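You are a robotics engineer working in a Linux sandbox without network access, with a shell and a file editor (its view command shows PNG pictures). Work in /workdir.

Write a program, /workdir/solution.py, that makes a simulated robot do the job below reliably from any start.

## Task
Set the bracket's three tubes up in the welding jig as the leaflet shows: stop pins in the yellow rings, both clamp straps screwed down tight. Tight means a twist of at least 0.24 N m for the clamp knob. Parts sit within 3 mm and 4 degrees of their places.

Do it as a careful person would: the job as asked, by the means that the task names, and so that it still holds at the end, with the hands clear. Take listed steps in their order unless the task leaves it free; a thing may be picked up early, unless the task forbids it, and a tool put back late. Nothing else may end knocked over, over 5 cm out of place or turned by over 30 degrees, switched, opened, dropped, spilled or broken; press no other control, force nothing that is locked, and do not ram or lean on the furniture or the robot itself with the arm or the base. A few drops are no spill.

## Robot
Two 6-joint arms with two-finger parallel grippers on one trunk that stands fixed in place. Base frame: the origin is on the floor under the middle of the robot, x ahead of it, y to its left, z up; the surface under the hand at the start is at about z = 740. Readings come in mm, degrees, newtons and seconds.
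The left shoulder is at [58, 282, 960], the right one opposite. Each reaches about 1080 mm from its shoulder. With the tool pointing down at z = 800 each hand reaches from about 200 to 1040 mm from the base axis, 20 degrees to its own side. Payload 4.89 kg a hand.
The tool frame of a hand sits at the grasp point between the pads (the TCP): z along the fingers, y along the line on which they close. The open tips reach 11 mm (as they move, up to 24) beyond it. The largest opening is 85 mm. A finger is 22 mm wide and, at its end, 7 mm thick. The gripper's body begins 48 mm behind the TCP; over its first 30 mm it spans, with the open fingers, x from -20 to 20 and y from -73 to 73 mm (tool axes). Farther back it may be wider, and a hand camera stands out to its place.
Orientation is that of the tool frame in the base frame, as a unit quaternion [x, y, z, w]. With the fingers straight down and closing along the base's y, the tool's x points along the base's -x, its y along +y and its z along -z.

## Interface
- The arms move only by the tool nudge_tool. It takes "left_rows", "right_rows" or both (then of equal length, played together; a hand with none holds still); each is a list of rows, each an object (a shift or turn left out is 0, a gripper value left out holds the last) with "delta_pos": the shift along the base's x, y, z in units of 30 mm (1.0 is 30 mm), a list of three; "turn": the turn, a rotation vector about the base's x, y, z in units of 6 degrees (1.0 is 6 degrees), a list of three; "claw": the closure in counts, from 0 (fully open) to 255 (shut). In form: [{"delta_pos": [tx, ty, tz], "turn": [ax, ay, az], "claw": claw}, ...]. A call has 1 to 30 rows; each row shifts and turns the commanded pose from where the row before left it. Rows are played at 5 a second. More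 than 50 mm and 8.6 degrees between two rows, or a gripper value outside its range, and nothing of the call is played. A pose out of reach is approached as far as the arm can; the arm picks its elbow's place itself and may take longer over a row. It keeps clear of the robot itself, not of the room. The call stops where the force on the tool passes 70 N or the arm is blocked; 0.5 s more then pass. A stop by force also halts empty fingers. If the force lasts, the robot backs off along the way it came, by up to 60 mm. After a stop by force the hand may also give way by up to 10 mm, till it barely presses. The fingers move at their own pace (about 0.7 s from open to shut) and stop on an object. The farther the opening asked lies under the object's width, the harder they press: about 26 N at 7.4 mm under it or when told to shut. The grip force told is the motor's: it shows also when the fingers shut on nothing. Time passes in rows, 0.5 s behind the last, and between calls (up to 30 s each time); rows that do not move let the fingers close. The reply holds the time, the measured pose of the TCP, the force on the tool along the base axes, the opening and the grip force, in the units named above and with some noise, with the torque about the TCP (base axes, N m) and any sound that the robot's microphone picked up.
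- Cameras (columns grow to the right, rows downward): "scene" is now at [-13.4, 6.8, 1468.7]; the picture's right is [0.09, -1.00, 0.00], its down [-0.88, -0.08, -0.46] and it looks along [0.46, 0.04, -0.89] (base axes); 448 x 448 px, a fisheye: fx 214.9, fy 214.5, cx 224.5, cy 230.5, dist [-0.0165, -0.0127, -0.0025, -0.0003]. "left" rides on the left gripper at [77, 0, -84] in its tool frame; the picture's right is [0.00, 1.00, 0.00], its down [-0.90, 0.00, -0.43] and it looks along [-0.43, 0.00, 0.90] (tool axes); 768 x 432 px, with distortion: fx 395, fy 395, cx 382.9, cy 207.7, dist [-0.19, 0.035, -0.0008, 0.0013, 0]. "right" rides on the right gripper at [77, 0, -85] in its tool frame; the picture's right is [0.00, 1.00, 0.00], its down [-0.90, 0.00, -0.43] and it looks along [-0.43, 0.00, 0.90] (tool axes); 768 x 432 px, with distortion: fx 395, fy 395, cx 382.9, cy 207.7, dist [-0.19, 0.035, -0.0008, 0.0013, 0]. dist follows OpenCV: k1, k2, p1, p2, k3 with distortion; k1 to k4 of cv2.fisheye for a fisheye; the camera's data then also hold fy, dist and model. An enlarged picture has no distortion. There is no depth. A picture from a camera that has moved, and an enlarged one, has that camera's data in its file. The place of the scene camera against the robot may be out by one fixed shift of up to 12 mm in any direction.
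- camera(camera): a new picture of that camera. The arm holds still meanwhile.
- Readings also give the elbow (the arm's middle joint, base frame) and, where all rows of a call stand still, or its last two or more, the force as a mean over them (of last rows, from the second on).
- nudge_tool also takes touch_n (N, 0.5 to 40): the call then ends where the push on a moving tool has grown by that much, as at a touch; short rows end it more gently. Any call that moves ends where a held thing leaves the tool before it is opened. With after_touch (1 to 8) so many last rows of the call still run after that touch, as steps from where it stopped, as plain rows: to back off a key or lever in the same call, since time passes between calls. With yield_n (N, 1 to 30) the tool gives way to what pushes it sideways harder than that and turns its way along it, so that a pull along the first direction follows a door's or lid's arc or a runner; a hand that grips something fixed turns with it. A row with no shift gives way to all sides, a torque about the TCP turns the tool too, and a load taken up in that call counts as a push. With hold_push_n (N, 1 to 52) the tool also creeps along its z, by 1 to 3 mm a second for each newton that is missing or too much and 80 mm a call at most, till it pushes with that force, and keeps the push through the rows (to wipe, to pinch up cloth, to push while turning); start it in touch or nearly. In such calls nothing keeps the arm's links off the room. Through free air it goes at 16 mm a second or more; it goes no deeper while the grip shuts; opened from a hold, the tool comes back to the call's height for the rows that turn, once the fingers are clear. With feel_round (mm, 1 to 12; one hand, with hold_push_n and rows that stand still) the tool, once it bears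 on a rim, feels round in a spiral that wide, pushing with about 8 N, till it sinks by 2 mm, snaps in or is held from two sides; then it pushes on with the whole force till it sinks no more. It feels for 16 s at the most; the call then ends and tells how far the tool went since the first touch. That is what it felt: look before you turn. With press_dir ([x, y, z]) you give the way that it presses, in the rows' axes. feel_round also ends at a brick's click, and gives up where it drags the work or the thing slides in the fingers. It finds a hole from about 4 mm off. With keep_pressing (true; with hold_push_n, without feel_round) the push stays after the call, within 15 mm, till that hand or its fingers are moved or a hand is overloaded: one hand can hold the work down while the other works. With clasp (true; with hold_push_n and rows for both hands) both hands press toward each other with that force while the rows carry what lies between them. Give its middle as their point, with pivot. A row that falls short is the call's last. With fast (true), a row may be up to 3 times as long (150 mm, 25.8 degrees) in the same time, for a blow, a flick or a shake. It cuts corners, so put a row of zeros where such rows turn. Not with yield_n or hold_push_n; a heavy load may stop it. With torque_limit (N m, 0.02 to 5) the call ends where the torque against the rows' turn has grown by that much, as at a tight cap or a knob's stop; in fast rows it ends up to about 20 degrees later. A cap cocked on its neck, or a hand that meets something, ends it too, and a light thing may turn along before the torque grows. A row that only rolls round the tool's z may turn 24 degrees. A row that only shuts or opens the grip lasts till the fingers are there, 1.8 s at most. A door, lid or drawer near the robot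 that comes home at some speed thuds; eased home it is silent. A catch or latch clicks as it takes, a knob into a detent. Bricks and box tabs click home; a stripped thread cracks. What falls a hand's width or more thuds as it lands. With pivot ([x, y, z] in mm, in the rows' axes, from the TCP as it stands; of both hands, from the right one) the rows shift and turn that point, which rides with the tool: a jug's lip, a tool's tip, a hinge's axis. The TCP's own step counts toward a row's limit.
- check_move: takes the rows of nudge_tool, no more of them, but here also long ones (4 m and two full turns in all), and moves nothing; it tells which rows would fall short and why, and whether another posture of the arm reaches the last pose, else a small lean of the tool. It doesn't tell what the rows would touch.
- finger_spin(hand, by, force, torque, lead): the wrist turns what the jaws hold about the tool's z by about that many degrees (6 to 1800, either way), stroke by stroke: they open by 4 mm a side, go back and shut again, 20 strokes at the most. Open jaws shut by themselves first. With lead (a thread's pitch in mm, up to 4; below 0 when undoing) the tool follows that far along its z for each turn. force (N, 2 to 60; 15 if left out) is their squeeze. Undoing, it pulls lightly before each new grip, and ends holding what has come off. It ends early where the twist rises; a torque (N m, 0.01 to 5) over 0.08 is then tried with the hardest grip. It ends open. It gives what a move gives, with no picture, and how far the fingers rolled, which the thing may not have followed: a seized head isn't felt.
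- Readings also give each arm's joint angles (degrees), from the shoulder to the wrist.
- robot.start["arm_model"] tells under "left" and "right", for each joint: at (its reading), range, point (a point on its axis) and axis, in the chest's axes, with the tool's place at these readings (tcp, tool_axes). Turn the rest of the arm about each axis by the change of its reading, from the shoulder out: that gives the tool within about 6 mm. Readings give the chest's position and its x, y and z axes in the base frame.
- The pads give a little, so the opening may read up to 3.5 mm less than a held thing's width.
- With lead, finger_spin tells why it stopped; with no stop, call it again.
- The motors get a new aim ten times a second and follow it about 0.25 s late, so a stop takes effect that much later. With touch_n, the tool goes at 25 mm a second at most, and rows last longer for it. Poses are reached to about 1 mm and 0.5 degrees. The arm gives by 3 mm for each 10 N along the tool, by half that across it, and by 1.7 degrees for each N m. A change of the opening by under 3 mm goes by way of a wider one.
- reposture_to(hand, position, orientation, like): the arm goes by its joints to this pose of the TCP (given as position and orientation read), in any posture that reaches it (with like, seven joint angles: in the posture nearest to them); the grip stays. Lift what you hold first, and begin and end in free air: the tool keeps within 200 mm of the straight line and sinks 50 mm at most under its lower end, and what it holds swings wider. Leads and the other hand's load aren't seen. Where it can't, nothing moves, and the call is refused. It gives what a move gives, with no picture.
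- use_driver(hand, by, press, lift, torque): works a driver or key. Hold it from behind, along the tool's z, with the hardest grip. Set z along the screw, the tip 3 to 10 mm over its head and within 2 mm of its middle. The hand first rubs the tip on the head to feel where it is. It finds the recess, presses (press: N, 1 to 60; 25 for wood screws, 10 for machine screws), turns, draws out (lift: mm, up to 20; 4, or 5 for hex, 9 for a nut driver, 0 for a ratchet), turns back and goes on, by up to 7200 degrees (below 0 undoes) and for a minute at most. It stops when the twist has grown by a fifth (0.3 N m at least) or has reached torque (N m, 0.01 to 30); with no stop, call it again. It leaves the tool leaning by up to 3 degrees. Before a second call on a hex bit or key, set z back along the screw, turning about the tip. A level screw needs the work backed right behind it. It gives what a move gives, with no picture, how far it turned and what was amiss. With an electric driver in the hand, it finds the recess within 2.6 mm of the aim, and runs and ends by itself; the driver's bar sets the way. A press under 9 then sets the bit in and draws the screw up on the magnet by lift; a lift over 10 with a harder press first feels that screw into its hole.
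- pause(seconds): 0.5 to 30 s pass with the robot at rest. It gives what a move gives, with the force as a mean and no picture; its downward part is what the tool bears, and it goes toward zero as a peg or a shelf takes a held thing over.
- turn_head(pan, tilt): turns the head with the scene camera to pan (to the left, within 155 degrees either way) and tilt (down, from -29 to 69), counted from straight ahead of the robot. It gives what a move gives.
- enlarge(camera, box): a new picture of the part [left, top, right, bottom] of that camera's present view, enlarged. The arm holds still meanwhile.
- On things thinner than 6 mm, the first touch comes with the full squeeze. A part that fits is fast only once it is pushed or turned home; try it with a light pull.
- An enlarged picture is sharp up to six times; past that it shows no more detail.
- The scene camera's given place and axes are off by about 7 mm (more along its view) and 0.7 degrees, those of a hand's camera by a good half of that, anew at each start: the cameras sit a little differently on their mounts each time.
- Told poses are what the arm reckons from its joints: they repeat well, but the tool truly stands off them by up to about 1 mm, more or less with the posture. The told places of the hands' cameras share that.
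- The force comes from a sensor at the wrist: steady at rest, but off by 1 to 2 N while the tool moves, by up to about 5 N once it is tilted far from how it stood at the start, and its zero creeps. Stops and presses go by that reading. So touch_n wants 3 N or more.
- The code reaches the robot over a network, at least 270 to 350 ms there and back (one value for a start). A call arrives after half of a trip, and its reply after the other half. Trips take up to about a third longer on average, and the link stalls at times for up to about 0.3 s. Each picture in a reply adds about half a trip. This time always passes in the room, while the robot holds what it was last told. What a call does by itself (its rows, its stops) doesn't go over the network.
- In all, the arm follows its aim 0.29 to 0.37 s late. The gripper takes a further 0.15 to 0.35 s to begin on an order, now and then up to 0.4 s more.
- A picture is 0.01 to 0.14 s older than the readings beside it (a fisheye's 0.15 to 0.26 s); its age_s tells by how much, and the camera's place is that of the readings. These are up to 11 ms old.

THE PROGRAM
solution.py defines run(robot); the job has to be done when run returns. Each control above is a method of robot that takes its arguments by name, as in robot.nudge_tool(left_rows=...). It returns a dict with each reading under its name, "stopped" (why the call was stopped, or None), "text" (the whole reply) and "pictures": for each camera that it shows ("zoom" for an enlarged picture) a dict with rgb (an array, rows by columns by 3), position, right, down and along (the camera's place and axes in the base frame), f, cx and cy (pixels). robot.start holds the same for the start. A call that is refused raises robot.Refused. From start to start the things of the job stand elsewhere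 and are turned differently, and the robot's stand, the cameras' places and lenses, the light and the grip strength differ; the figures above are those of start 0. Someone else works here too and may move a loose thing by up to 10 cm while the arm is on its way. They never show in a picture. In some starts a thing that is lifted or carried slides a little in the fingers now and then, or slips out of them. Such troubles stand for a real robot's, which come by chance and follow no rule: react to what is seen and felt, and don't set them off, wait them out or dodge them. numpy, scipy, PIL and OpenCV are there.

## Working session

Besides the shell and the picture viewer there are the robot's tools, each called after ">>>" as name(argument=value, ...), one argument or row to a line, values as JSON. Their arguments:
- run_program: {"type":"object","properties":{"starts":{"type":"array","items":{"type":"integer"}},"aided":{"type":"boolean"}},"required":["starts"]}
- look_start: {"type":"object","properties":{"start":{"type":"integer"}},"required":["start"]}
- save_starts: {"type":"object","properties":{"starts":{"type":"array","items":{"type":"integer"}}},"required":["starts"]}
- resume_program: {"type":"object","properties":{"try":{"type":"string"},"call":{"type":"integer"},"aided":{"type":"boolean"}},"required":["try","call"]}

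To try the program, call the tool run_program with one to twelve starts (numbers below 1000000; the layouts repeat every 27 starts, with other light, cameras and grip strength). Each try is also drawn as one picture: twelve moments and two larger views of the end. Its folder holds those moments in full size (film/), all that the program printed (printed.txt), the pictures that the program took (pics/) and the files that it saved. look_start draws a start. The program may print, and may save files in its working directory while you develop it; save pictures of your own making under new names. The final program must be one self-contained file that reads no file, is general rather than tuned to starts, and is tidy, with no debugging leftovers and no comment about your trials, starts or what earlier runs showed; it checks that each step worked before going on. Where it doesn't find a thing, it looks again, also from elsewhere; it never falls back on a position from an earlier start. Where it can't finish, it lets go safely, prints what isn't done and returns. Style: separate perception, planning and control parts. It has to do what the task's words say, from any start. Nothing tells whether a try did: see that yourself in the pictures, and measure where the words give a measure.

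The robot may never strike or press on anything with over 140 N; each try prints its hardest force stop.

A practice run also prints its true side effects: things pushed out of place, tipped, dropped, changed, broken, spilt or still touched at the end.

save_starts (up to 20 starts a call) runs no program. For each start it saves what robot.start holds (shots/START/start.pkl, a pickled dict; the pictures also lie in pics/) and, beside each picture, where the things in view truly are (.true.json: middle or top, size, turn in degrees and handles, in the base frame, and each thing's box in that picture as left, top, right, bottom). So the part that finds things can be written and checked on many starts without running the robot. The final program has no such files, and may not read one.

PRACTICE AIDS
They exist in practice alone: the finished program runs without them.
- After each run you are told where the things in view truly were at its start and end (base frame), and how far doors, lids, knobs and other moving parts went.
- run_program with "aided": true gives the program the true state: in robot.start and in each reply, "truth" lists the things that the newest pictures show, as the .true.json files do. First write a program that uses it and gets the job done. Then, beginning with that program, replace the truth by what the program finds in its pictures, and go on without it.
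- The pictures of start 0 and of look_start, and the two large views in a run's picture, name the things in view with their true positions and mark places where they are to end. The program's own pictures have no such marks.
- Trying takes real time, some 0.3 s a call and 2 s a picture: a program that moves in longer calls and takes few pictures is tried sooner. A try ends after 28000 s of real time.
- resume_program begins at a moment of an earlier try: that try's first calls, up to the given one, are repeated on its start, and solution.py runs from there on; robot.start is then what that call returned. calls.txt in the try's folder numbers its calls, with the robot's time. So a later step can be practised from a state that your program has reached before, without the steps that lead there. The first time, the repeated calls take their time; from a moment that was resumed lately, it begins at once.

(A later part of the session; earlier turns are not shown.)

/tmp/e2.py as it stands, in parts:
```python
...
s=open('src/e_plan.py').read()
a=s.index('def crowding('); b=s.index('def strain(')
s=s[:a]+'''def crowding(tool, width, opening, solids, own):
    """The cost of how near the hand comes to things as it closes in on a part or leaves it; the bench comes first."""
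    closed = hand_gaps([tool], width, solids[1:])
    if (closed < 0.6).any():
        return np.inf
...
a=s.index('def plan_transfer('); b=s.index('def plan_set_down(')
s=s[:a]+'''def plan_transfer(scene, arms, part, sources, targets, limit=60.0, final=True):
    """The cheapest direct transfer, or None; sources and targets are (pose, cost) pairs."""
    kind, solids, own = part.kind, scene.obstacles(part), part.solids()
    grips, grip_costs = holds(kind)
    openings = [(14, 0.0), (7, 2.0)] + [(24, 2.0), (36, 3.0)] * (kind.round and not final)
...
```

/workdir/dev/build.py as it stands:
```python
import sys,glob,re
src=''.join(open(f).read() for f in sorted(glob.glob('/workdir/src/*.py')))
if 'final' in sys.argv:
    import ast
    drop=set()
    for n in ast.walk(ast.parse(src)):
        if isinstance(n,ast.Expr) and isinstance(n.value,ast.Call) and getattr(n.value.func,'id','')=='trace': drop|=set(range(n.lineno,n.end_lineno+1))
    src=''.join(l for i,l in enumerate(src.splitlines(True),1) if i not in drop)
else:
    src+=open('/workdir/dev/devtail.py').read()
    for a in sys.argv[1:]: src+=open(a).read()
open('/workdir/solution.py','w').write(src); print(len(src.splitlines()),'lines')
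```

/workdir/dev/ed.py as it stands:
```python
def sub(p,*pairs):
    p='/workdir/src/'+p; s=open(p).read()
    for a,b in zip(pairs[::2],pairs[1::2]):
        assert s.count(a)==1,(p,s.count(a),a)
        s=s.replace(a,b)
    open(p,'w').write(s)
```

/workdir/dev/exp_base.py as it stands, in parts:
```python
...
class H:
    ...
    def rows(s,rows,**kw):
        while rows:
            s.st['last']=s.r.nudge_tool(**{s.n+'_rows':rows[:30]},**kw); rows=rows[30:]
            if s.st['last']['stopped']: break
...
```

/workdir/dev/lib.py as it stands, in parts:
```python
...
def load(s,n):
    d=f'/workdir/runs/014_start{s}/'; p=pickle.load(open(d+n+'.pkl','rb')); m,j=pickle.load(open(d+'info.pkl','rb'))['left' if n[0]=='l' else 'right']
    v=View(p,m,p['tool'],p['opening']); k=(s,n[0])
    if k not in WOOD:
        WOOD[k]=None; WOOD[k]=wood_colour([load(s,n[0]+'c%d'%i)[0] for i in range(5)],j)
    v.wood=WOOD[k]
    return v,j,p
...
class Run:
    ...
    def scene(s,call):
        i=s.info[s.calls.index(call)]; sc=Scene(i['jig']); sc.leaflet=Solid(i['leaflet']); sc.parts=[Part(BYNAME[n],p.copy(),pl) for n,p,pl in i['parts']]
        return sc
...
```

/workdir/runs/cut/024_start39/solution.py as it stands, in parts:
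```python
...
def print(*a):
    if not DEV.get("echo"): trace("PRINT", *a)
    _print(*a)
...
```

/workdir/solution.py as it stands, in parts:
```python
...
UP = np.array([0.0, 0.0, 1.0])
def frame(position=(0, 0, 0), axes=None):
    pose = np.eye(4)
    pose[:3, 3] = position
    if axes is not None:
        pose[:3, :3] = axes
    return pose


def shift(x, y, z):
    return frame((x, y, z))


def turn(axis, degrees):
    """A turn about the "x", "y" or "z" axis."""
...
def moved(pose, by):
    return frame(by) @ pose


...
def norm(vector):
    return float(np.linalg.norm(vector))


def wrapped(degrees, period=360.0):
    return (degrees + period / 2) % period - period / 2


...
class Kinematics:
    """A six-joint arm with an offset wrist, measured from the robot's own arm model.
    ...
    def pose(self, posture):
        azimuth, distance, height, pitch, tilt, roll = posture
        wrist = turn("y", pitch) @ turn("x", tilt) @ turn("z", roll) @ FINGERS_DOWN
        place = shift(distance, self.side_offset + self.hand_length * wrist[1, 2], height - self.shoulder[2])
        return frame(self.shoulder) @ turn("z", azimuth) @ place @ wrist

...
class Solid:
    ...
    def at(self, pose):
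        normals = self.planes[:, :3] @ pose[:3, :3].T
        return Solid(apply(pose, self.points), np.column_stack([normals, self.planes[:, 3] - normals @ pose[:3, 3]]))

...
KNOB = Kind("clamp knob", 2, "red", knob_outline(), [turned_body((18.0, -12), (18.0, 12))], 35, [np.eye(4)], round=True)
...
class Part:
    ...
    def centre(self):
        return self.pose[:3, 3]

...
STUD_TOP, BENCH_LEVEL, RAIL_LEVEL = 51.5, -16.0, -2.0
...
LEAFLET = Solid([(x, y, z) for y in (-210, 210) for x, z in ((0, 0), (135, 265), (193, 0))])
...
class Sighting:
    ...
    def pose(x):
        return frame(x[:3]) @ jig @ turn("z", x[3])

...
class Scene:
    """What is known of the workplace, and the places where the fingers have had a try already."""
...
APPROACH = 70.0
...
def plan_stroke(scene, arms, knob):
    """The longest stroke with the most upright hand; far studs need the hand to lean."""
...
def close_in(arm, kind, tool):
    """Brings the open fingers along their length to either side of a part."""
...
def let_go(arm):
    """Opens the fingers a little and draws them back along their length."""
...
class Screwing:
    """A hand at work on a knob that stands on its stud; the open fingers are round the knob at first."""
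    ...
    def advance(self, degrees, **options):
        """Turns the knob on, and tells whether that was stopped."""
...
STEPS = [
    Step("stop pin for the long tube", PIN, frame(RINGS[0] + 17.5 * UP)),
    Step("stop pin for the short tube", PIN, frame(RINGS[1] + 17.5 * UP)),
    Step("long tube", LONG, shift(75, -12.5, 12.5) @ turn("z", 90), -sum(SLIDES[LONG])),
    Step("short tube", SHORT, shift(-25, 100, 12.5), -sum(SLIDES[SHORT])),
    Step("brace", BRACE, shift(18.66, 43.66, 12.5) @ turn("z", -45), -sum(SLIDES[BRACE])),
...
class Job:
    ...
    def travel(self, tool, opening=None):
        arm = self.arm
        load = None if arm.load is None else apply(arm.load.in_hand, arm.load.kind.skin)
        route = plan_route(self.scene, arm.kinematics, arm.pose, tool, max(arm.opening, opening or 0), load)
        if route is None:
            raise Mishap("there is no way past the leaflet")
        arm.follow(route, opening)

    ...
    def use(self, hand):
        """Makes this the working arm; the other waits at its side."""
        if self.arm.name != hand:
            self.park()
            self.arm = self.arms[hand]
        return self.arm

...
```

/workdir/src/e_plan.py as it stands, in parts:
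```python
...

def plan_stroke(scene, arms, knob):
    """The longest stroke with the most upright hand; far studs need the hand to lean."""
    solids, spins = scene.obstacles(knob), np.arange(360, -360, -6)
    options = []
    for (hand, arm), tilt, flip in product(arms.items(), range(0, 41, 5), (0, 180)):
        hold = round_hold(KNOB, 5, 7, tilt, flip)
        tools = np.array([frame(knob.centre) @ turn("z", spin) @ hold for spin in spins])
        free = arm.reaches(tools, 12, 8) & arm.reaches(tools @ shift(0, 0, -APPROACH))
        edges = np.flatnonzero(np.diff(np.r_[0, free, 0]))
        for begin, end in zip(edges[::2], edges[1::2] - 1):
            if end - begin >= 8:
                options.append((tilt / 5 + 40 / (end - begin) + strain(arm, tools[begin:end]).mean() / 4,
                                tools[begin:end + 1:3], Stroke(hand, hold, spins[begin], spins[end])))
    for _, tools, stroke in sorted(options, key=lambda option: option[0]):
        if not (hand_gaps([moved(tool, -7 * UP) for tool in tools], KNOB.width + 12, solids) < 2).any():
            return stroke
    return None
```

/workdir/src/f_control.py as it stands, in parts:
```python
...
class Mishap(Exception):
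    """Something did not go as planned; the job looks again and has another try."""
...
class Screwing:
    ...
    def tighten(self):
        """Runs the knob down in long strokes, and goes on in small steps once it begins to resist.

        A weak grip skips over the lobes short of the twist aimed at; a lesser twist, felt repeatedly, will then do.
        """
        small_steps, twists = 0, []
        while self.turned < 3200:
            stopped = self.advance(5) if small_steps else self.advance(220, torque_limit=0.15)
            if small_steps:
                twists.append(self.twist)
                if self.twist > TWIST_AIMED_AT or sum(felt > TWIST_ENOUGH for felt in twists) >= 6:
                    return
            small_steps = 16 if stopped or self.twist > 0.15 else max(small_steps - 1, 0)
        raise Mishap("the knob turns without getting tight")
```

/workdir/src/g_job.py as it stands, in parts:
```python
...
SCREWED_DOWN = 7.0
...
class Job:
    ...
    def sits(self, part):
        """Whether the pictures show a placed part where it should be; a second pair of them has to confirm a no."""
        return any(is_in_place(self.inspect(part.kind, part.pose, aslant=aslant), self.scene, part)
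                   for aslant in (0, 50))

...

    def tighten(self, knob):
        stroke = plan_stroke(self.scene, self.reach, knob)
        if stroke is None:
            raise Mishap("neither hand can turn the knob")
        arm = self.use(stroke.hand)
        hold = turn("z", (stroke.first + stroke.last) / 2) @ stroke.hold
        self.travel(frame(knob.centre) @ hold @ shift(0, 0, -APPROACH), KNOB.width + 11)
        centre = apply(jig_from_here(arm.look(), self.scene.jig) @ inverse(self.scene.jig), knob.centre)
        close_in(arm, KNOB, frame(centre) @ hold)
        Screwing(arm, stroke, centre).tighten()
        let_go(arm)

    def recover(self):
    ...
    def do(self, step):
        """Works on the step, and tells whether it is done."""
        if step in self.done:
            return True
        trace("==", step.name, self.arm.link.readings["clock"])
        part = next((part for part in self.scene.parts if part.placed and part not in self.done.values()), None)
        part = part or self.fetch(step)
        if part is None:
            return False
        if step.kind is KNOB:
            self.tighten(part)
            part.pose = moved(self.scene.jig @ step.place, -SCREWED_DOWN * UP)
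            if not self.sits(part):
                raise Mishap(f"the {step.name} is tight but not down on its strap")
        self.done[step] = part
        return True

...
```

View /workdir/dev/t1.png

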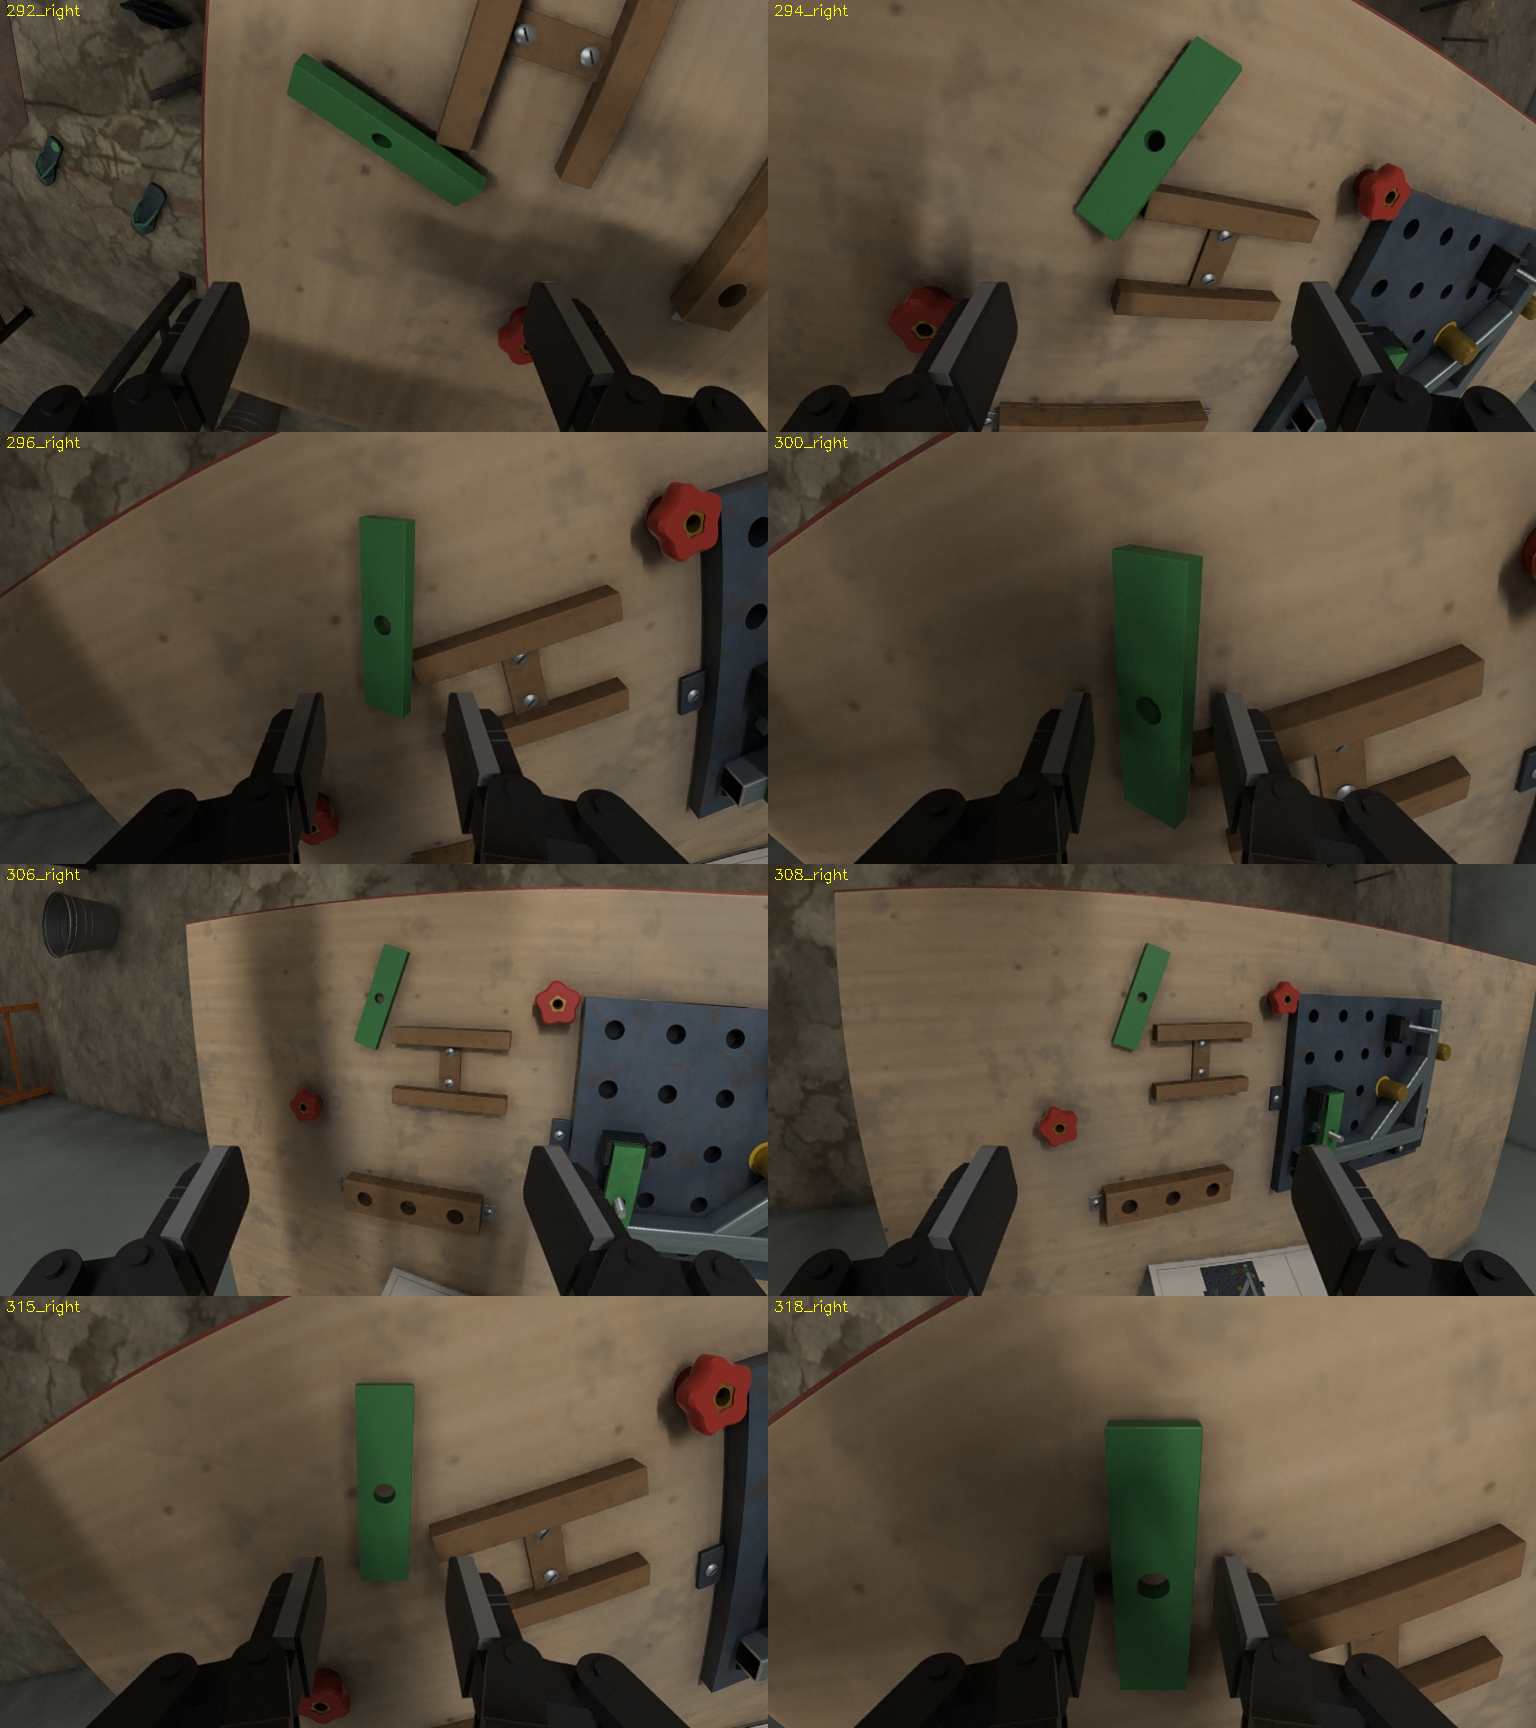

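>>> run_program(
  starts=[1007,1008,1009,1010,1011,1012,1013],
)

```text
start 1007: the program ran to its end; ended at 1433 s after 563 calls; force stops 0; side effects: none; picture: runs/030_start1007/film.png
truly, at the start (base frame, mm): long leg tube middle [819.0, 319.0, 752.0], turned -166.0 degrees; short leg tube middle [1017.0, 505.0, 752.0], turned 160.0 degrees; mitred brace middle [759.0, 414.0, 752.0], turned -164.0 degrees; stop pin middle [829.0, -279.0, 764.0], turned -72.0 degrees; stop pin middle [807.0, -347.0, 764.0], turned -18.0 degrees; stop pin middle [892.0, -276.0, 764.0], turned 53.0 degrees; clamp strap middle [812.0, -124.0, 758.0], turned -3.0 degrees; clamp strap middle [808.0, -195.0, 758.0], turned 0.0 degrees; clamp knob middle [714.0, -169.0, 752.0], turned -114.0 degrees; clamp knob middle [837.0, -72.0, 752.0], turned -101.0 degrees
truly, at the end (base frame, mm): long leg tube middle [938.0, 87.0, 768.0], turned 90.0 degrees; short leg tube middle [838.0, 200.0, 768.0], turned 0.0 degrees; mitred brace middle [881.0, 143.0, 768.0], turned -45.0 degrees; stop pin middle [964.0, 24.0, 766.0], turned -55.0 degrees; stop pin middle [813.0, 225.0, 766.0], turned 36.0 degrees; stop pin middle [863.0, 124.0, 766.0], turned 95.0 degrees; clamp strap middle [900.0, -7.0, 785.0], turned 0.0 degrees; clamp strap middle [778.0, 162.0, 785.0], turned 90.0 degrees; clamp knob middle [901.0, -7.0, 801.0], turned -141.0 degrees; clamp knob middle [778.0, 162.0, 801.0], turned 167.0 degrees
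Trouble: the short tube slipped out of the fingers.
Trouble: the short tube slipped out of the fingers.
The bracket is set up and both knobs are tight.

start 1008: the program ran to its end; ended at 1287 s after 473 calls; force stops 0; side effects: none; picture: runs/030_start1008/film.png
truly, at the start (base frame, mm): long leg tube middle [833.0, 258.0, 752.0], turned -10.0 degrees; short leg tube middle [907.0, 486.0, 752.0], turned -125.0 degrees; mitred brace middle [795.0, 349.0, 752.0], turned 178.0 degrees; stop pin middle [659.0, -274.0, 764.0], turned 106.0 degrees; stop pin middle [951.0, -406.0, 764.0], turned -54.0 degrees; stop pin middle [777.0, -386.0, 764.0], turned -173.0 degrees; clamp strap middle [765.0, -139.0, 744.0], turned -8.0 degrees; clamp strap middle [812.0, -287.0, 744.0], turned -2.0 degrees; clamp knob middle [918.0, -144.0, 752.0], turned -56.0 degrees; clamp knob middle [702.0, -352.0, 752.0], turned -34.0 degrees
truly, at the end (base frame, mm): long leg tube middle [888.0, 37.0, 768.0], turned -90.0 degrees; short leg tube middle [788.0, 150.0, 768.0], turned 180.0 degrees; mitred brace middle [831.0, 93.0, 768.0], turned -45.0 degrees; stop pin middle [763.0, 175.0, 766.0], turned 134.0 degrees; stop pin middle [913.0, -26.0, 766.0], turned -28.0 degrees; stop pin middle [813.0, 74.0, 766.0], turned -120.0 degrees; clamp strap middle [728.0, 112.0, 785.0], turned 90.0 degrees; clamp strap middle [850.0, -57.0, 785.0], turned 0.0 degrees; clamp knob middle [728.0, 112.0, 801.0], turned -116.0 degrees; clamp knob middle [850.0, -57.0, 801.0], turned -23.0 degrees
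Trouble: the clamp knob has been moved.
Trouble: the clamp knob is no longer where it was.
The bracket is set up and both knobs are tight.

start 1009: the program ran to its end; ended at 1253 s after 457 calls; force stops 0; side effects: none; picture: runs/030_start1009/film.png
truly, at the start (base frame, mm): long leg tube middle [835.0, 158.0, 752.0], turned 171.0 degrees; short leg tube middle [918.0, 375.0, 752.0], turned -36.0 degrees; mitred brace middle [836.0, 234.0, 752.0], turned -5.0 degrees; stop pin middle [873.0, -386.0, 764.0], turned 70.0 degrees; stop pin middle [737.0, -445.0, 764.0], turned -154.0 degrees; stop pin middle [672.0, -284.0, 764.0], turned 161.0 degrees; clamp strap middle [758.0, -285.0, 758.0], turned 0.0 degrees; clamp strap middle [762.0, -378.0, 752.0], turned 0.0 degrees; clamp knob middle [654.0, -486.0, 752.0], turned -116.0 degrees; clamp knob middle [767.0, -237.0, 752.0], turned 171.0 degrees
truly, at the end (base frame, mm): long leg tube middle [888.0, -63.0, 768.0], turned -90.0 degrees; short leg tube middle [788.0, 50.0, 768.0], turned 0.0 degrees; mitred brace middle [831.0, -6.0, 768.0], turned -44.0 degrees; stop pin middle [813.0, -25.0, 766.0], turned 125.0 degrees; stop pin middle [763.0, 75.0, 766.0], turned -116.0 degrees; stop pin middle [913.0, -125.0, 766.0], turned 178.0 degrees; clamp strap middle [851.0, -156.0, 785.0], turned 0.0 degrees; clamp strap middle [728.0, 13.0, 785.0], turned 90.0 degrees; clamp knob middle [851.0, -157.0, 801.0], turned -112.0 degrees; clamp knob middle [728.0, 13.0, 801.0], turned 171.0 degrees
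The bracket is set up and both knobs are tight.

start 1010: the program ran to its end; ended at 1609 s after 599 calls; force stops 0; side effects: none; picture: runs/030_start1010/film.png
truly, at the start (base frame, mm): long leg tube middle [935.0, 336.0, 752.0], turned -4.0 degrees; short leg tube middle [942.0, 562.0, 752.0], turned 140.0 degrees; mitred brace middle [904.0, 430.0, 752.0], turned -163.0 degrees; stop pin middle [883.0, -290.0, 764.0], turned 69.0 degrees; stop pin middle [744.0, -57.0, 764.0], turned 156.0 degrees; stop pin middle [948.0, -174.0, 764.0], turned 142.0 degrees; clamp strap middle [862.0, -93.0, 744.0], turned 1.0 degrees; clamp strap middle [856.0, -214.0, 758.0], turned 7.0 degrees; clamp knob middle [760.0, -209.0, 752.0], turned 79.0 degrees; clamp knob middle [978.0, -87.0, 752.0], turned -21.0 degrees
truly, at the end (base frame, mm): long leg tube middle [988.0, 87.0, 768.0], turned -90.0 degrees; short leg tube middle [887.0, 200.0, 768.0], turned 180.0 degrees; mitred brace middle [931.0, 143.0, 768.0], turned -45.0 degrees; stop pin middle [913.0, 125.0, 766.0], turned 73.0 degrees; stop pin middle [863.0, 225.0, 766.0], turned 171.0 degrees; stop pin middle [1013.0, 24.0, 766.0], turned 163.0 degrees; clamp strap middle [829.0, 162.0, 785.0], turned -90.0 degrees; clamp strap middle [950.0, -7.0, 785.0], turned 0.0 degrees; clamp knob middle [951.0, -7.0, 801.0], turned 75.0 degrees; clamp knob middle [828.0, 162.0, 801.0], turned -92.0 degrees
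Trouble: the stop pin slipped out of the fingers.
Trouble: the clamp strap slipped out of the fingers.
The bracket is set up and both knobs are tight.

start 1011: the program ran to its end; ended at 1326 s after 483 calls; force stops 0; side effects: none; picture: runs/030_start1011/film.png
truly, at the start (base frame, mm): long leg tube middle [753.0, 330.0, 752.0], turned 4.0 degrees; short leg tube middle [764.0, 515.0, 752.0], turned -36.0 degrees; mitred brace middle [810.0, 383.0, 752.0], turned 2.0 degrees; stop pin middle [679.0, -269.0, 764.0], turned -142.0 degrees; stop pin middle [836.0, -94.0, 752.0], turned -176.0 degrees; stop pin middle [706.0, -348.0, 764.0], turned 139.0 degrees; clamp strap middle [758.0, -135.0, 758.0], turned 0.0 degrees; clamp strap middle [753.0, -196.0, 758.0], turned 5.0 degrees; clamp knob middle [793.0, -278.0, 752.0], turned -166.0 degrees; clamp knob middle [655.0, -88.0, 752.0], turned 48.0 degrees
truly, at the end (base frame, mm): long leg tube middle [888.0, 87.0, 768.0], turned -90.0 degrees; short leg tube middle [788.0, 200.0, 768.0], turned 0.0 degrees; mitred brace middle [831.0, 143.0, 768.0], turned -45.0 degrees; stop pin middle [913.0, 24.0, 766.0], turned -135.0 degrees; stop pin middle [813.0, 125.0, 766.0], turned 18.0 degrees; stop pin middle [763.0, 225.0, 766.0], turned 174.0 degrees; clamp strap middle [850.0, -7.0, 785.0], turned 0.0 degrees; clamp strap middle [728.0, 162.0, 785.0], turned 90.0 degrees; clamp knob middle [851.0, -7.0, 801.0], turned 174.0 degrees; clamp knob middle [728.0, 162.0, 801.0], turned 18.0 degrees
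The bracket is set up and both knobs are tight.

start 1012: the program ran to its end; ended at 1331 s after 492 calls; force stops 0; side effects: none; picture: runs/030_start1012/film.png
truly, at the start (base frame, mm): long leg tube middle [822.0, 262.0, 752.0], turned 173.0 degrees; short leg tube middle [896.0, 486.0, 752.0], turned 152.0 degrees; mitred brace middle [819.0, 388.0, 752.0], turned -5.0 degrees; stop pin middle [859.0, -335.0, 764.0], turned 45.0 degrees; stop pin middle [888.0, -263.0, 764.0], turned -83.0 degrees; stop pin middle [1094.0, -167.0, 764.0], turned -17.0 degrees; clamp strap middle [809.0, -170.0, 758.0], turned -4.0 degrees; clamp strap middle [808.0, -262.0, 758.0], turned 1.0 degrees; clamp knob middle [768.0, -408.0, 752.0], turned -100.0 degrees; clamp knob middle [905.0, -163.0, 752.0], turned 46.0 degrees
truly, at the end (base frame, mm): long leg tube middle [938.0, 37.0, 768.0], turned 90.0 degrees; short leg tube middle [838.0, 150.0, 768.0], turned 180.0 degrees; mitred brace middle [881.0, 93.0, 768.0], turned -45.0 degrees; stop pin middle [963.0, -25.0, 766.0], turned 76.0 degrees; stop pin middle [813.0, 175.0, 766.0], turned -51.0 degrees; stop pin middle [863.0, 75.0, 766.0], turned 18.0 degrees; clamp strap middle [779.0, 113.0, 785.0], turned 90.0 degrees; clamp strap middle [900.0, -57.0, 785.0], turned 0.0 degrees; clamp knob middle [778.0, 112.0, 801.0], turned -104.0 degrees; clamp knob middle [900.0, -57.0, 801.0], turned 18.0 degrees
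The bracket is set up and both knobs are tight.

start 1013: the program ran to its end; ended at 1352 s after 506 calls; force stops 0; side effects: none; picture: runs/030_start1013/film.png
truly, at the start (base frame, mm): long leg tube middle [862.0, 262.0, 752.0], turned -3.0 degrees; short leg tube middle [729.0, 470.0, 752.0], turned -122.0 degrees; mitred brace middle [912.0, 340.0, 752.0], turned 162.0 degrees; stop pin middle [687.0, -32.0, 752.0], turned 86.0 degrees; stop pin middle [714.0, -214.0, 764.0], turned 34.0 degrees; stop pin middle [919.0, -143.0, 764.0], turned -176.0 degrees; clamp strap middle [808.0, -185.0, 758.0], turned 0.0 degrees; clamp strap middle [845.0, -290.0, 744.0], turned -22.0 degrees; clamp knob middle [861.0, -383.0, 752.0], turned -45.0 degrees; clamp knob middle [794.0, -386.0, 752.0], turned -9.0 degrees
truly, at the end (base frame, mm): long leg tube middle [938.0, 37.0, 768.0], turned -90.0 degrees; short leg tube middle [838.0, 150.0, 768.0], turned 180.0 degrees; mitred brace middle [881.0, 93.0, 768.0], turned -45.0 degrees; stop pin middle [863.0, 75.0, 766.0], turned -72.0 degrees; stop pin middle [813.0, 175.0, 766.0], turned 61.0 degrees; stop pin middle [963.0, -25.0, 766.0], turned -155.0 degrees; clamp strap middle [900.0, -57.0, 785.0], turned 0.0 degrees; clamp strap middle [779.0, 113.0, 785.0], turned -90.0 degrees; clamp knob middle [900.0, -57.0, 801.0], turned -54.0 degrees; clamp knob middle [778.0, 112.0, 801.0], turned -3.0 degrees
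The bracket is set up and both knobs are tight.
```

```bash
cd /workdir; cat dev/exp6.py; echo ------; cat dev/exp5.py | head -60; echo -----; cat dev/exp_help.py; echo ----; cat dev/replay.py
```

```text
# ---- experiment: the first grip of each kind counts as impossible, which brings on a push
_plan_move = plan_move
def plan_move(scene, arms, part, targets):
    import inspect
    if scene.jig[1, 3] > 25 and inspect.stack()[1].function == "pick" and part.kind not in DEV.setdefault("pushed", []):
        DEV["pushed"].append(part.kind); return None
    return _plan_move(scene, arms, part, targets)
------


# ---- experiment: parts are upset on purpose first, then the job is done
def upset(job, kind, attitude, hold_tilt=None, drop=0.0):
    scene = job.scene
    part = min((p for p in scene.parts if p.kind is kind and p not in DEV.setdefault("upset", [])), key=lambda p: p.centre[0])
    rest = set_on(kind, attitude, scene.jig[2, 3] + BENCH_LEVEL + drop)
    def targets(p):
        out = []
        for spot in islice(free_spots(scene, p), 0, 60, 6):
            for pose in spot:
                for yaw in ((0,) if len(spot) > 1 else range(0, 360, 30)):
                    P = moved(turn("z", yaw + heading(pose[:3, 0])) @ rest, pose[:3, 3] * [1, 1, 0])
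                    out += [(P @ turn("z", s), 0.0) for s in (range(0, 360, 30) if kind.round else (0,))]
        return out
    refresh(job.inspect(kind, part.pose), scene)
    plan = plan_transfer(scene, job.reach, part, equivalents(kind, part.pose), targets(part), 90)
    if plan is None: print("cannot upset", kind.name); return
    arm, tool = job.use(plan.hand), plan.source @ plan.hold
    job.travel(tool @ shift(0, 0, -APPROACH), plan.opening); close_in(arm, kind, tool); scene.parts.remove(part)
    take(arm, kind, tool, plan.source, True)
    job.travel(arm.load.tool_for(lifted(scene, kind, plan.target)))
    arm.load.feel(plan.target); arm.load = None; arm.set_opening(55); arm.play([{}] * 5); let_go(arm)
    part = Part(kind, set_on(kind, levelled(kind, plan.target), scene.jig[2, 3] + BENCH_LEVEL))
    V = job.inspect(kind, part.pose); refresh(V, scene)
    near = [p for p in scene.parts if p.kind is kind and norm(p.centre - part.centre) < 80]; DEV["upset"] += near
    print("upset", kind.name, plan.target[:3, 3], plan.target[:3, 2].round(2), "seen", [(p.centre, p.pose[:3, 2].round(2), truth_error(kind, p.pose)) for p in near])
_bearings = Job.get_bearings
def get_bearings(job):
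    if DEV.get("staged"): return True
    _bearings(job); DEV["staged"] = True
    for args in STAGE if job.scene.jig[1, 3] < 25 else ():
        try: upset(job, *args)
        except Mishap as m: print("staging:", m); job.recover()
    return True
Job.get_bearings = get_bearings
STAGE = [(KNOB, turn("y", 90)), (KNOB, turn("y", 145), None, 8), (PIN, turn("y", 150), None, 2), (BRACE, turn("x", 62), None, 10)]
-----
def truth(st,name): return [t for t in st['last']['truth'] if name in t['name']]
def solve(h,pick,place,tilts,flips=(0,180),zs=60):
    for t in tilts:
        for f in flips:
            G=turn('z',f)@turn('y',-t)@FINGERS_DOWN
            for a in pick:
                for b in place:
                    A=a@G; B=b@G
                    if h.k.reaches([A,B,moved(A,[0,0,zs]),moved(B,[0,0,zs])]).all(): print('tilt',t,f); return A,B
    raise Exception('no plan')
def pickup(h,A,w):
    h.travel(moved(A,[0,0,60]),z=880,claw=claw(w)); h.go(A,step=15,hold=2); h.rep('at')
    h.rows([{'claw':255}]); h.rep('grip')
    h.go(moved(A,[0,0,60]),step=15,hold=4); h.rep('lifted')
def putdown(h,B,w,tag,up=25):
    h.travel(moved(B,[0,0,60]),z=880); h.go(moved(B,[0,0,up]),step=10,hold=3); h.rep('hover'); h.pic(tag+'_h')
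    h.go(moved(B,[0,0,-4]),step=3,touch_n=5,hold=0); h.rep('down '+str(B[:3,3]))
    h.rows([{}]*4); h.rep('rest')
def release(h,w,tag):
    h.rows([{'claw':claw(w)}]); h.rep('open'); h.go(moved(h.T,[0,0,60]),step=15); h.pic(tag+'_r')
----
"""replays the first search of runs: how many look pairs until all parts are known, and their errors"""
exec(open('/workdir/dev/lib.py').read())
for d in sorted(glob.glob('/workdir/runs/'+sys.argv[1])):
    R=Run(d); L=open(d+'/trace.txt').read().splitlines(); ends=[]
    for l in L:
        if ' == ' in l or 'PRINT' in l: break
        if ' search ' in l: ends.append(int(l[1:l.index(']')]))
    sc=R.scene(R.before(ends[0])[0]); sc.parts=[]; out=[]; t0=time.time()
    for e in ends:
        V=[R.view(c) for c in R.before(e)]; refresh(V,sc); out.append(len(sc.parts))
        if not sc.missing(): break
    TR={}
    for i in R.info[:R.calls.index(R.before(ends[-1])[-1])+1]:
        for t in i['truth'] or []: TR[(t['name'],tuple(np.round(np.array(t['centre'])/20)))]=t
    bad=[]
    for p in sc.parts:
        c=[t for t in TR.values() if NAMES.get(t['name']) is p.kind]
        e=min([norm(np.array(t['centre'])[:2]-p.centre[:2]) for t in c],default=-1)
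        if e>8: bad.append((p.kind.name,p.centre,round(e)))
    print(d.split('/')[-1],len(ends),'->',out,[k.name for k in sc.missing()],bad,f'{time.time()-t0:.0f}s',flush=True)
```

```bash
cd /workdir && cat > dev/probe.py <<'EOF'


# ---- probe: at which felt twist does each finished knob begin to turn on?
import pickle
class Wrapped:
    def __init__(s, robot):
        s.r, s.Refused = robot, robot.Refused
        s.start = {**pickle.load(open("/workdir/shots/0/start.pkl", "rb")), **robot.start}
    def __getattr__(s, name): return getattr(s.r, name)
def run(robot):
    job = Job(Wrapped(robot))
    job.arm = min(job.arms.values(), key=lambda a: abs(a.pose[1, 3]))
    def truth(hand): return robot.camera(camera=hand)["truth"]
    seen = truth("scene") + truth(job.arm.name)
    long = next(t for t in seen if t["name"] == "long leg tube")["centre"]
    jig = shift(813.2 + 50 * round((long[0] - 888) / 50), 50 * round((long[1] + 12.5) / 50) - 0.2, 756)
    job.scene = Scene(jig)
    job.scene.leaflet = LEAFLET.at(jig @ shift(190, 0, BENCH_LEVEL))
    job.scene.parts = [Part(s.kind, moved(jig @ s.place, -7 * UP * (s.kind is KNOB)), True) for s in STEPS]
    for knob in job.scene.parts[-2:]:
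        stroke = plan_stroke(job.scene, job.reach, knob)
        arm = job.use(stroke.hand)
        hold = turn("z", (stroke.first + stroke.last) / 2) @ stroke.hold
        job.travel(frame(knob.centre) @ hold @ shift(0, 0, -APPROACH), KNOB.width + 11)
        def yaw(): return min((t for t in truth(arm.name) if t["name"] == "clamp knob"), key=lambda t: norm(np.array(t["centre"]) - knob.centre))["yaw"]
        first = yaw()
        close_in(arm, KNOB, frame(knob.centre) @ hold)
        screw = Screwing(arm, stroke, knob.centre); rows = []
        for _ in range(24):
            screw.advance(3); rows.append((round(screw.twist, 2), wrapped(first - yaw())))
            if rows[-1][1] >= 5: break
        print(arm.name, "(felt twist, knob's true turn):", " ".join(f"({a:.2f},{b:.0f})" for a, b in rows))
        let_go(arm)
EOF
cat bak/final_029.py dev/probe.py > solution.py; tail -1 runs/030_start1007/calls.txt; tail -1 runs/030_start1010/calls.txt; ls shots | head -3
```

```text
563 1432.6 s nudge_tool
599 1608.7 s nudge_tool
0
1
10
```

>>> resume_program(
  try="030_start1010",
  call=599,
  aided=true,
)

```text
start 1010: the program crashed; ended at 1610 s after 2 calls; force stops 0; side effects: none; picture: runs/031_start1010/film.png
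truly, at the start (base frame, mm): long leg tube middle [935.0, 336.0, 752.0], turned -4.0 degrees; short leg tube middle [942.0, 562.0, 752.0], turned 140.0 degrees; mitred brace middle [904.0, 430.0, 752.0], turned -163.0 degrees; stop pin middle [883.0, -290.0, 764.0], turned 69.0 degrees; stop pin middle [744.0, -57.0, 764.0], turned 156.0 degrees; stop pin middle [948.0, -174.0, 764.0], turned 142.0 degrees; clamp strap middle [862.0, -93.0, 744.0], turned 1.0 degrees; clamp strap middle [856.0, -214.0, 758.0], turned 7.0 degrees; clamp knob middle [760.0, -209.0, 752.0], turned 79.0 degrees; clamp knob middle [978.0, -87.0, 752.0], turned -21.0 degrees
truly, at the end (base frame, mm): long leg tube middle [988.0, 87.0, 768.0], turned -90.0 degrees; short leg tube middle [887.0, 200.0, 768.0], turned 180.0 degrees; mitred brace middle [931.0, 143.0, 768.0], turned -45.0 degrees; stop pin middle [913.0, 125.0, 766.0], turned 73.0 degrees; stop pin middle [863.0, 225.0, 766.0], turned 171.0 degrees; stop pin middle [1013.0, 24.0, 766.0], turned 163.0 degrees; clamp strap middle [829.0, 162.0, 785.0], turned -90.0 degrees; clamp strap middle [950.0, -7.0, 785.0], turned 0.0 degrees; clamp knob middle [951.0, -7.0, 801.0], turned 75.0 degrees; clamp knob middle [828.0, 162.0, 801.0], turned -92.0 degrees
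Traceback (most recent call last):
  File "solution.py", line 2109, in run
    arm = job.use(stroke.hand)
                  ^^^^^^^^^^^
AttributeError: 'NoneType' object has no attribute 'hand'
```

```bash
cd /workdir; md5sum solution.py bak/final_029.py; tail -3 solution.py | cut -c1-150; grep -h "^\[[0-9]*\] jig" runs/028_start119/trace.txt runs/028_start80/trace.txt runs/028_start76/trace.txt
cat > /tmp/t.py <<'EOF'
import pickle,numpy as np
exec(open('/workdir/bak/final_029.py').read())
st=pickle.load(open('/workdir/shots/0/start.pkl','rb'))
reach={h:Kinematics(st['arm_model'][h],np.array(st['chest position'])) for h in ('right','left')}
jig=shift(913.2,99.8,756)
for d in (190,220,260,300):
    sc=Scene(jig); sc.leaflet=LEAFLET.at(jig@shift(d,0,BENCH_LEVEL))
    sc.parts=[Part(s.kind, moved(jig @ s.place, -7 * UP * (s.kind is KNOB)), True) for s in STEPS]
    print(d,[plan_stroke(sc,reach,k) is not None for k in sc.parts[-2:]], end=' ')
    sc.parts=[Part(s.kind, jig @ s.place, True) for s in STEPS]
    print('knobs not yet lowered',[plan_stroke(sc,reach,k) is not None for k in sc.parts[-2:]])
EOF
python /tmp/t.py
```

```text
8bd9c45fe66ca87a0527e3b1b696f542  solution.py
ca42f89fe02c306cf6984e261ca39d06  bak/final_029.py
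            if rows[-1][1] >= 5: break
        print(arm.name, "(felt twist, knob's true turn):", " ".join(f"({a:.2f},{b:.0f})" for a, b in rows))
        let_go(arm)
[25] jig [912.6  99.4 755.9] [-0.4  0.5  0.5] leaflet [1116.6   78.6]
[25] jig [863.   49.8 755.9] [-0.2 -0.4 -0.1] leaflet [1079.1  124.4]
[31] jig [813.9  49.2 755.4] [-0.1  0.2  0.7] leaflet [1052.1  159.7]
190 [False, True] knobs not yet lowered [True, True]
220 [False, True] knobs not yet lowered [True, True]
260 [False, True] knobs not yet lowered [True, True]
300 [False, True] knobs not yet lowered [True, True]
```

```bash
cd /workdir && sed -i 's/stroke = plan_stroke(job.scene, job.reach, knob)/low = knob.pose; knob.pose = moved(low, 7 * UP); stroke = plan_stroke(job.scene, job.reach, knob); knob.pose = low/' dev/probe.py && cat bak/final_029.py dev/probe.py > solution.py
```

```text
(no output)
```

>>> resume_program(
  try="030_start1010",
  call=599,
  aided=true,
)

```text
start 1010: the program ran to its end; ended at 1746 s after 101 calls; force stops 0; side effects: none; picture: runs/032_start1010/film.png
truly, at the start (base frame, mm): long leg tube middle [935.0, 336.0, 752.0], turned -4.0 degrees; short leg tube middle [942.0, 562.0, 752.0], turned 140.0 degrees; mitred brace middle [904.0, 430.0, 752.0], turned -163.0 degrees; stop pin middle [883.0, -290.0, 764.0], turned 69.0 degrees; stop pin middle [744.0, -57.0, 764.0], turned 156.0 degrees; stop pin middle [948.0, -174.0, 764.0], turned 142.0 degrees; clamp strap middle [862.0, -93.0, 744.0], turned 1.0 degrees; clamp strap middle [856.0, -214.0, 758.0], turned 7.0 degrees; clamp knob middle [760.0, -209.0, 752.0], turned 79.0 degrees; clamp knob middle [978.0, -87.0, 752.0], turned -21.0 degrees
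truly, at the end (base frame, mm): long leg tube middle [988.0, 87.0, 768.0], turned -90.0 degrees; short leg tube middle [887.0, 200.0, 768.0], turned 180.0 degrees; mitred brace middle [931.0, 143.0, 768.0], turned -45.0 degrees; stop pin middle [913.0, 125.0, 766.0], turned 73.0 degrees; stop pin middle [863.0, 225.0, 766.0], turned 171.0 degrees; clamp strap middle [829.0, 162.0, 785.0], turned -90.0 degrees; clamp strap middle [950.0, -7.0, 785.0], turned 0.0 degrees; clamp knob middle [951.0, -7.0, 801.0], turned 70.0 degrees; clamp knob middle [828.0, 162.0, 801.0], turned -98.0 degrees; jig leaflet middle [1210.0, 78.0, 873.0], turned -91.0 degrees
right (felt twist, knob's true turn): (0.33,1) (0.29,1) (0.22,1) (0.23,1) (0.21,1) (0.09,2) (0.07,2) (-0.07,2) (0.11,2) (0.25,2) (0.39,2) (0.37,3) (0.38,3) (0.42,3) (0.26,4) (0.32,4) (0.28,4) (0.23,4) (0.20,4) (0.15,4) (0.17,4) (0.22,4) (0.45,4) (0.51,5)
left (felt twist, knob's true turn): (0.38,1) (0.39,2) (0.42,2) (0.35,3) (0.30,3) (0.26,3) (0.21,3) (0.13,3) (0.17,3) (0.14,3) (0.07,3) (0.37,4) (0.48,4) (0.46,6)
```

>>> resume_program(
  try="030_start1007",
  call=563,
  aided=true,
)

```text
start 1007: the program ran to its end; ended at 1501 s after 36 calls; force stops 0; side effects: none; picture: runs/033_start1007/film.png
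truly, at the start (base frame, mm): long leg tube middle [819.0, 319.0, 752.0], turned -166.0 degrees; short leg tube middle [1017.0, 505.0, 752.0], turned 160.0 degrees; mitred brace middle [759.0, 414.0, 752.0], turned -164.0 degrees; stop pin middle [829.0, -279.0, 764.0], turned -72.0 degrees; stop pin middle [807.0, -347.0, 764.0], turned -18.0 degrees; stop pin middle [892.0, -276.0, 764.0], turned 53.0 degrees; clamp strap middle [812.0, -124.0, 758.0], turned -3.0 degrees; clamp strap middle [808.0, -195.0, 758.0], turned 0.0 degrees; clamp knob middle [714.0, -169.0, 752.0], turned -114.0 degrees; clamp knob middle [837.0, -72.0, 752.0], turned -101.0 degrees
truly, at the end (base frame, mm): long leg tube middle [938.0, 87.0, 768.0], turned 90.0 degrees; short leg tube middle [838.0, 200.0, 768.0], turned 0.0 degrees; mitred brace middle [881.0, 143.0, 768.0], turned -45.0 degrees; stop pin middle [964.0, 24.0, 766.0], turned -55.0 degrees; stop pin middle [813.0, 225.0, 766.0], turned 36.0 degrees; stop pin middle [863.0, 124.0, 766.0], turned 95.0 degrees; clamp strap middle [900.0, -7.0, 785.0], turned 0.0 degrees; clamp strap middle [778.0, 162.0, 785.0], turned 90.0 degrees; clamp knob middle [901.0, -7.0, 801.0], turned -146.0 degrees; clamp knob middle [778.0, 162.0, 801.0], turned 162.0 degrees; jig leaflet middle [1119.0, 173.0, 873.0], turned -89.0 degrees
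right (felt twist, knob's true turn): (0.33,3) (0.49,5)
left (felt twist, knob's true turn): (0.56,2) (0.48,4) (0.49,4) (0.48,5)
```

>>> resume_program(
  try="029_start1003",
  call=460,
  aided=true,
)

```text
start 1003: the program ran to its end; ended at 1363 s after 79 calls; force stops 0; side effects: none; picture: runs/034_start1003/film.png
truly, at the start (base frame, mm): long leg tube middle [744.0, 211.0, 752.0], turned 173.0 degrees; short leg tube middle [788.0, 328.0, 752.0], turned 167.0 degrees; mitred brace middle [659.0, -9.0, 752.0], turned -78.0 degrees; stop pin middle [849.0, -264.0, 764.0], turned -13.0 degrees; stop pin middle [634.0, -157.0, 764.0], turned 117.0 degrees; stop pin middle [932.0, -497.0, 764.0], turned -120.0 degrees; clamp strap middle [753.0, -291.0, 758.0], turned 1.0 degrees; clamp strap middle [697.0, -374.0, 751.0], turned -20.0 degrees; clamp knob middle [694.0, -223.0, 752.0], turned -84.0 degrees; clamp knob middle [809.0, -468.0, 752.0], turned 69.0 degrees
truly, at the end (base frame, mm): long leg tube middle [888.0, -63.0, 768.0], turned -90.0 degrees; short leg tube middle [788.0, 50.0, 768.0], turned 180.0 degrees; mitred brace middle [831.0, -7.0, 768.0], turned -44.0 degrees; stop pin middle [763.0, 75.0, 766.0], turned 19.0 degrees; stop pin middle [813.0, -25.0, 766.0], turned 146.0 degrees; stop pin middle [913.0, -125.0, 766.0], turned -92.0 degrees; clamp strap middle [850.0, -157.0, 785.0], turned 0.0 degrees; clamp strap middle [728.0, 12.0, 785.0], turned 90.0 degrees; clamp knob middle [728.0, 12.0, 801.0], turned -168.0 degrees; clamp knob middle [850.0, -157.0, 801.0], turned 58.0 degrees
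right (felt twist, knob's true turn): (0.34,-1) (0.48,1) (0.49,3) (0.43,5)
left (felt twist, knob's true turn): (0.14,0) (0.20,0) (0.10,0) (0.07,0) (-0.01,0) (0.10,0) (0.35,0) (0.46,1) (0.34,1) (0.33,2) (0.36,2) (0.28,2) (0.32,2) (0.26,2) (0.20,3) (0.13,3) (0.10,3) (0.03,3) (0.15,3) (0.44,3) (0.45,4) (0.39,4) (0.41,4) (0.21,5)
```

```bash
cd /workdir && cp bak/final_029.py solution.py && md5sum solution.py
```

```text
ca42f89fe02c306cf6984e261ca39d06  solution.py
```

```bash
cd /workdir && cat > /tmp/e.py <<'EOF'
exec(open('dev/ed.py').read())
sub('e_plan.py', '''def plan_stroke(scene, arms, knob):
    """The longest stroke with the most upright hand; far studs need the hand to lean."""''',
'''def plan_stroke(scene, arms, knob, drop):
    """The longest, most upright stroke for a knob that has `drop` still to go; far studs need the hand to lean."""''')
sub('e_plan.py', 'moved(tool, -7 * UP) for tool in tools]', 'moved(tool, -drop * UP) for tool in tools]')
sub('f_control.py', '''"""Runs the knob down in long strokes, and goes on in small steps once it begins to resist.
''', '''"""Runs the knob down in long strokes, then in small steps once it resists; returns the greatest twist felt.
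''')
sub('f_control.py', '''for felt in twists) >= 6:
                    return
''', '''for felt in twists) >= 6:
                    return max(twists)
''')
sub('g_job.py', '''    def tighten(self, knob):
        stroke = plan_stroke(self.scene, self.reach, knob)
''', '''    def tighten(self, knob, seat):
        """Screws the knob down to its seat, and returns the twist that it took."""
        stroke = plan_stroke(self.scene, self.reach, knob, knob.centre[2] - seat[2, 3])
''')
sub('g_job.py', '''        Screwing(arm, stroke, centre).tighten()
        let_go(arm)
''', '''        twist = Screwing(arm, stroke, centre).tighten()
        knob.pose = seat
        let_go(arm)
        return twist
''')
sub('g_job.py', '''            self.tighten(part)
            part.pose = moved(self.scene.jig @ step.place, -SCREWED_DOWN * UP)
            if not self.sits(part):
                raise Mishap(f"the {step.name} is tight but not down on its strap")
''', '''            twist = self.tighten(part, moved(self.scene.jig @ step.place, -SCREWED_DOWN * UP))
            if not self.sits(part):
                raise Mishap(f"the {step.name} is tight but not down on its strap")
            print(f"The {step.name} is tight at {twist:.2f} N m.")
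''')
EOF
python /tmp/e.py && python dev/build.py final && python dev/lint.py; awk 'length>120' solution.py; diff bak/final_029.py solution.py; cp solution.py bak/final_035.py; md5sum solution.py
```

```text
2090 lines
undefined set()
blank runs []
1386,1387c1386,1387
< def plan_stroke(scene, arms, knob):
<     """The longest stroke with the most upright hand; far studs need the hand to lean."""
---
> def plan_stroke(scene, arms, knob, drop):
>     """The longest, most upright stroke for a knob that has `drop` still to go; far studs need the hand to lean."""
1400c1400
<         if not (hand_gaps([moved(tool, -7 * UP) for tool in tools], KNOB.width + 12, solids) < 2).any():
---
>         if not (hand_gaps([moved(tool, -drop * UP) for tool in tools], KNOB.width + 12, solids) < 2).any():
1686c1686
<         """Runs the knob down in long strokes, and goes on in small steps once it begins to resist.
---
>         """Runs the knob down in long strokes, then in small steps once it resists; returns the greatest twist felt.
1696c1696
<                     return
---
>                     return max(twists)
1955,1956c1955,1957
<     def tighten(self, knob):
<         stroke = plan_stroke(self.scene, self.reach, knob)
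---
>     def tighten(self, knob, seat):
>         """Screws the knob down to its seat, and returns the twist that it took."""
>         stroke = plan_stroke(self.scene, self.reach, knob, knob.centre[2] - seat[2, 3])
1964c1965,1966
<         Screwing(arm, stroke, centre).tighten()
---
>         twist = Screwing(arm, stroke, centre).tighten()
>         knob.pose = seat
1965a1968
>         return twist
2025,2026c2028
<             self.tighten(part)
<             part.pose = moved(self.scene.jig @ step.place, -SCREWED_DOWN * UP)
---
>             twist = self.tighten(part, moved(self.scene.jig @ step.place, -SCREWED_DOWN * UP))
2028a2031
>             print(f"The {step.name} is tight at {twist:.2f} N m.")
0893b230e409ae7b62cc70d4acda9afe  solution.py
```

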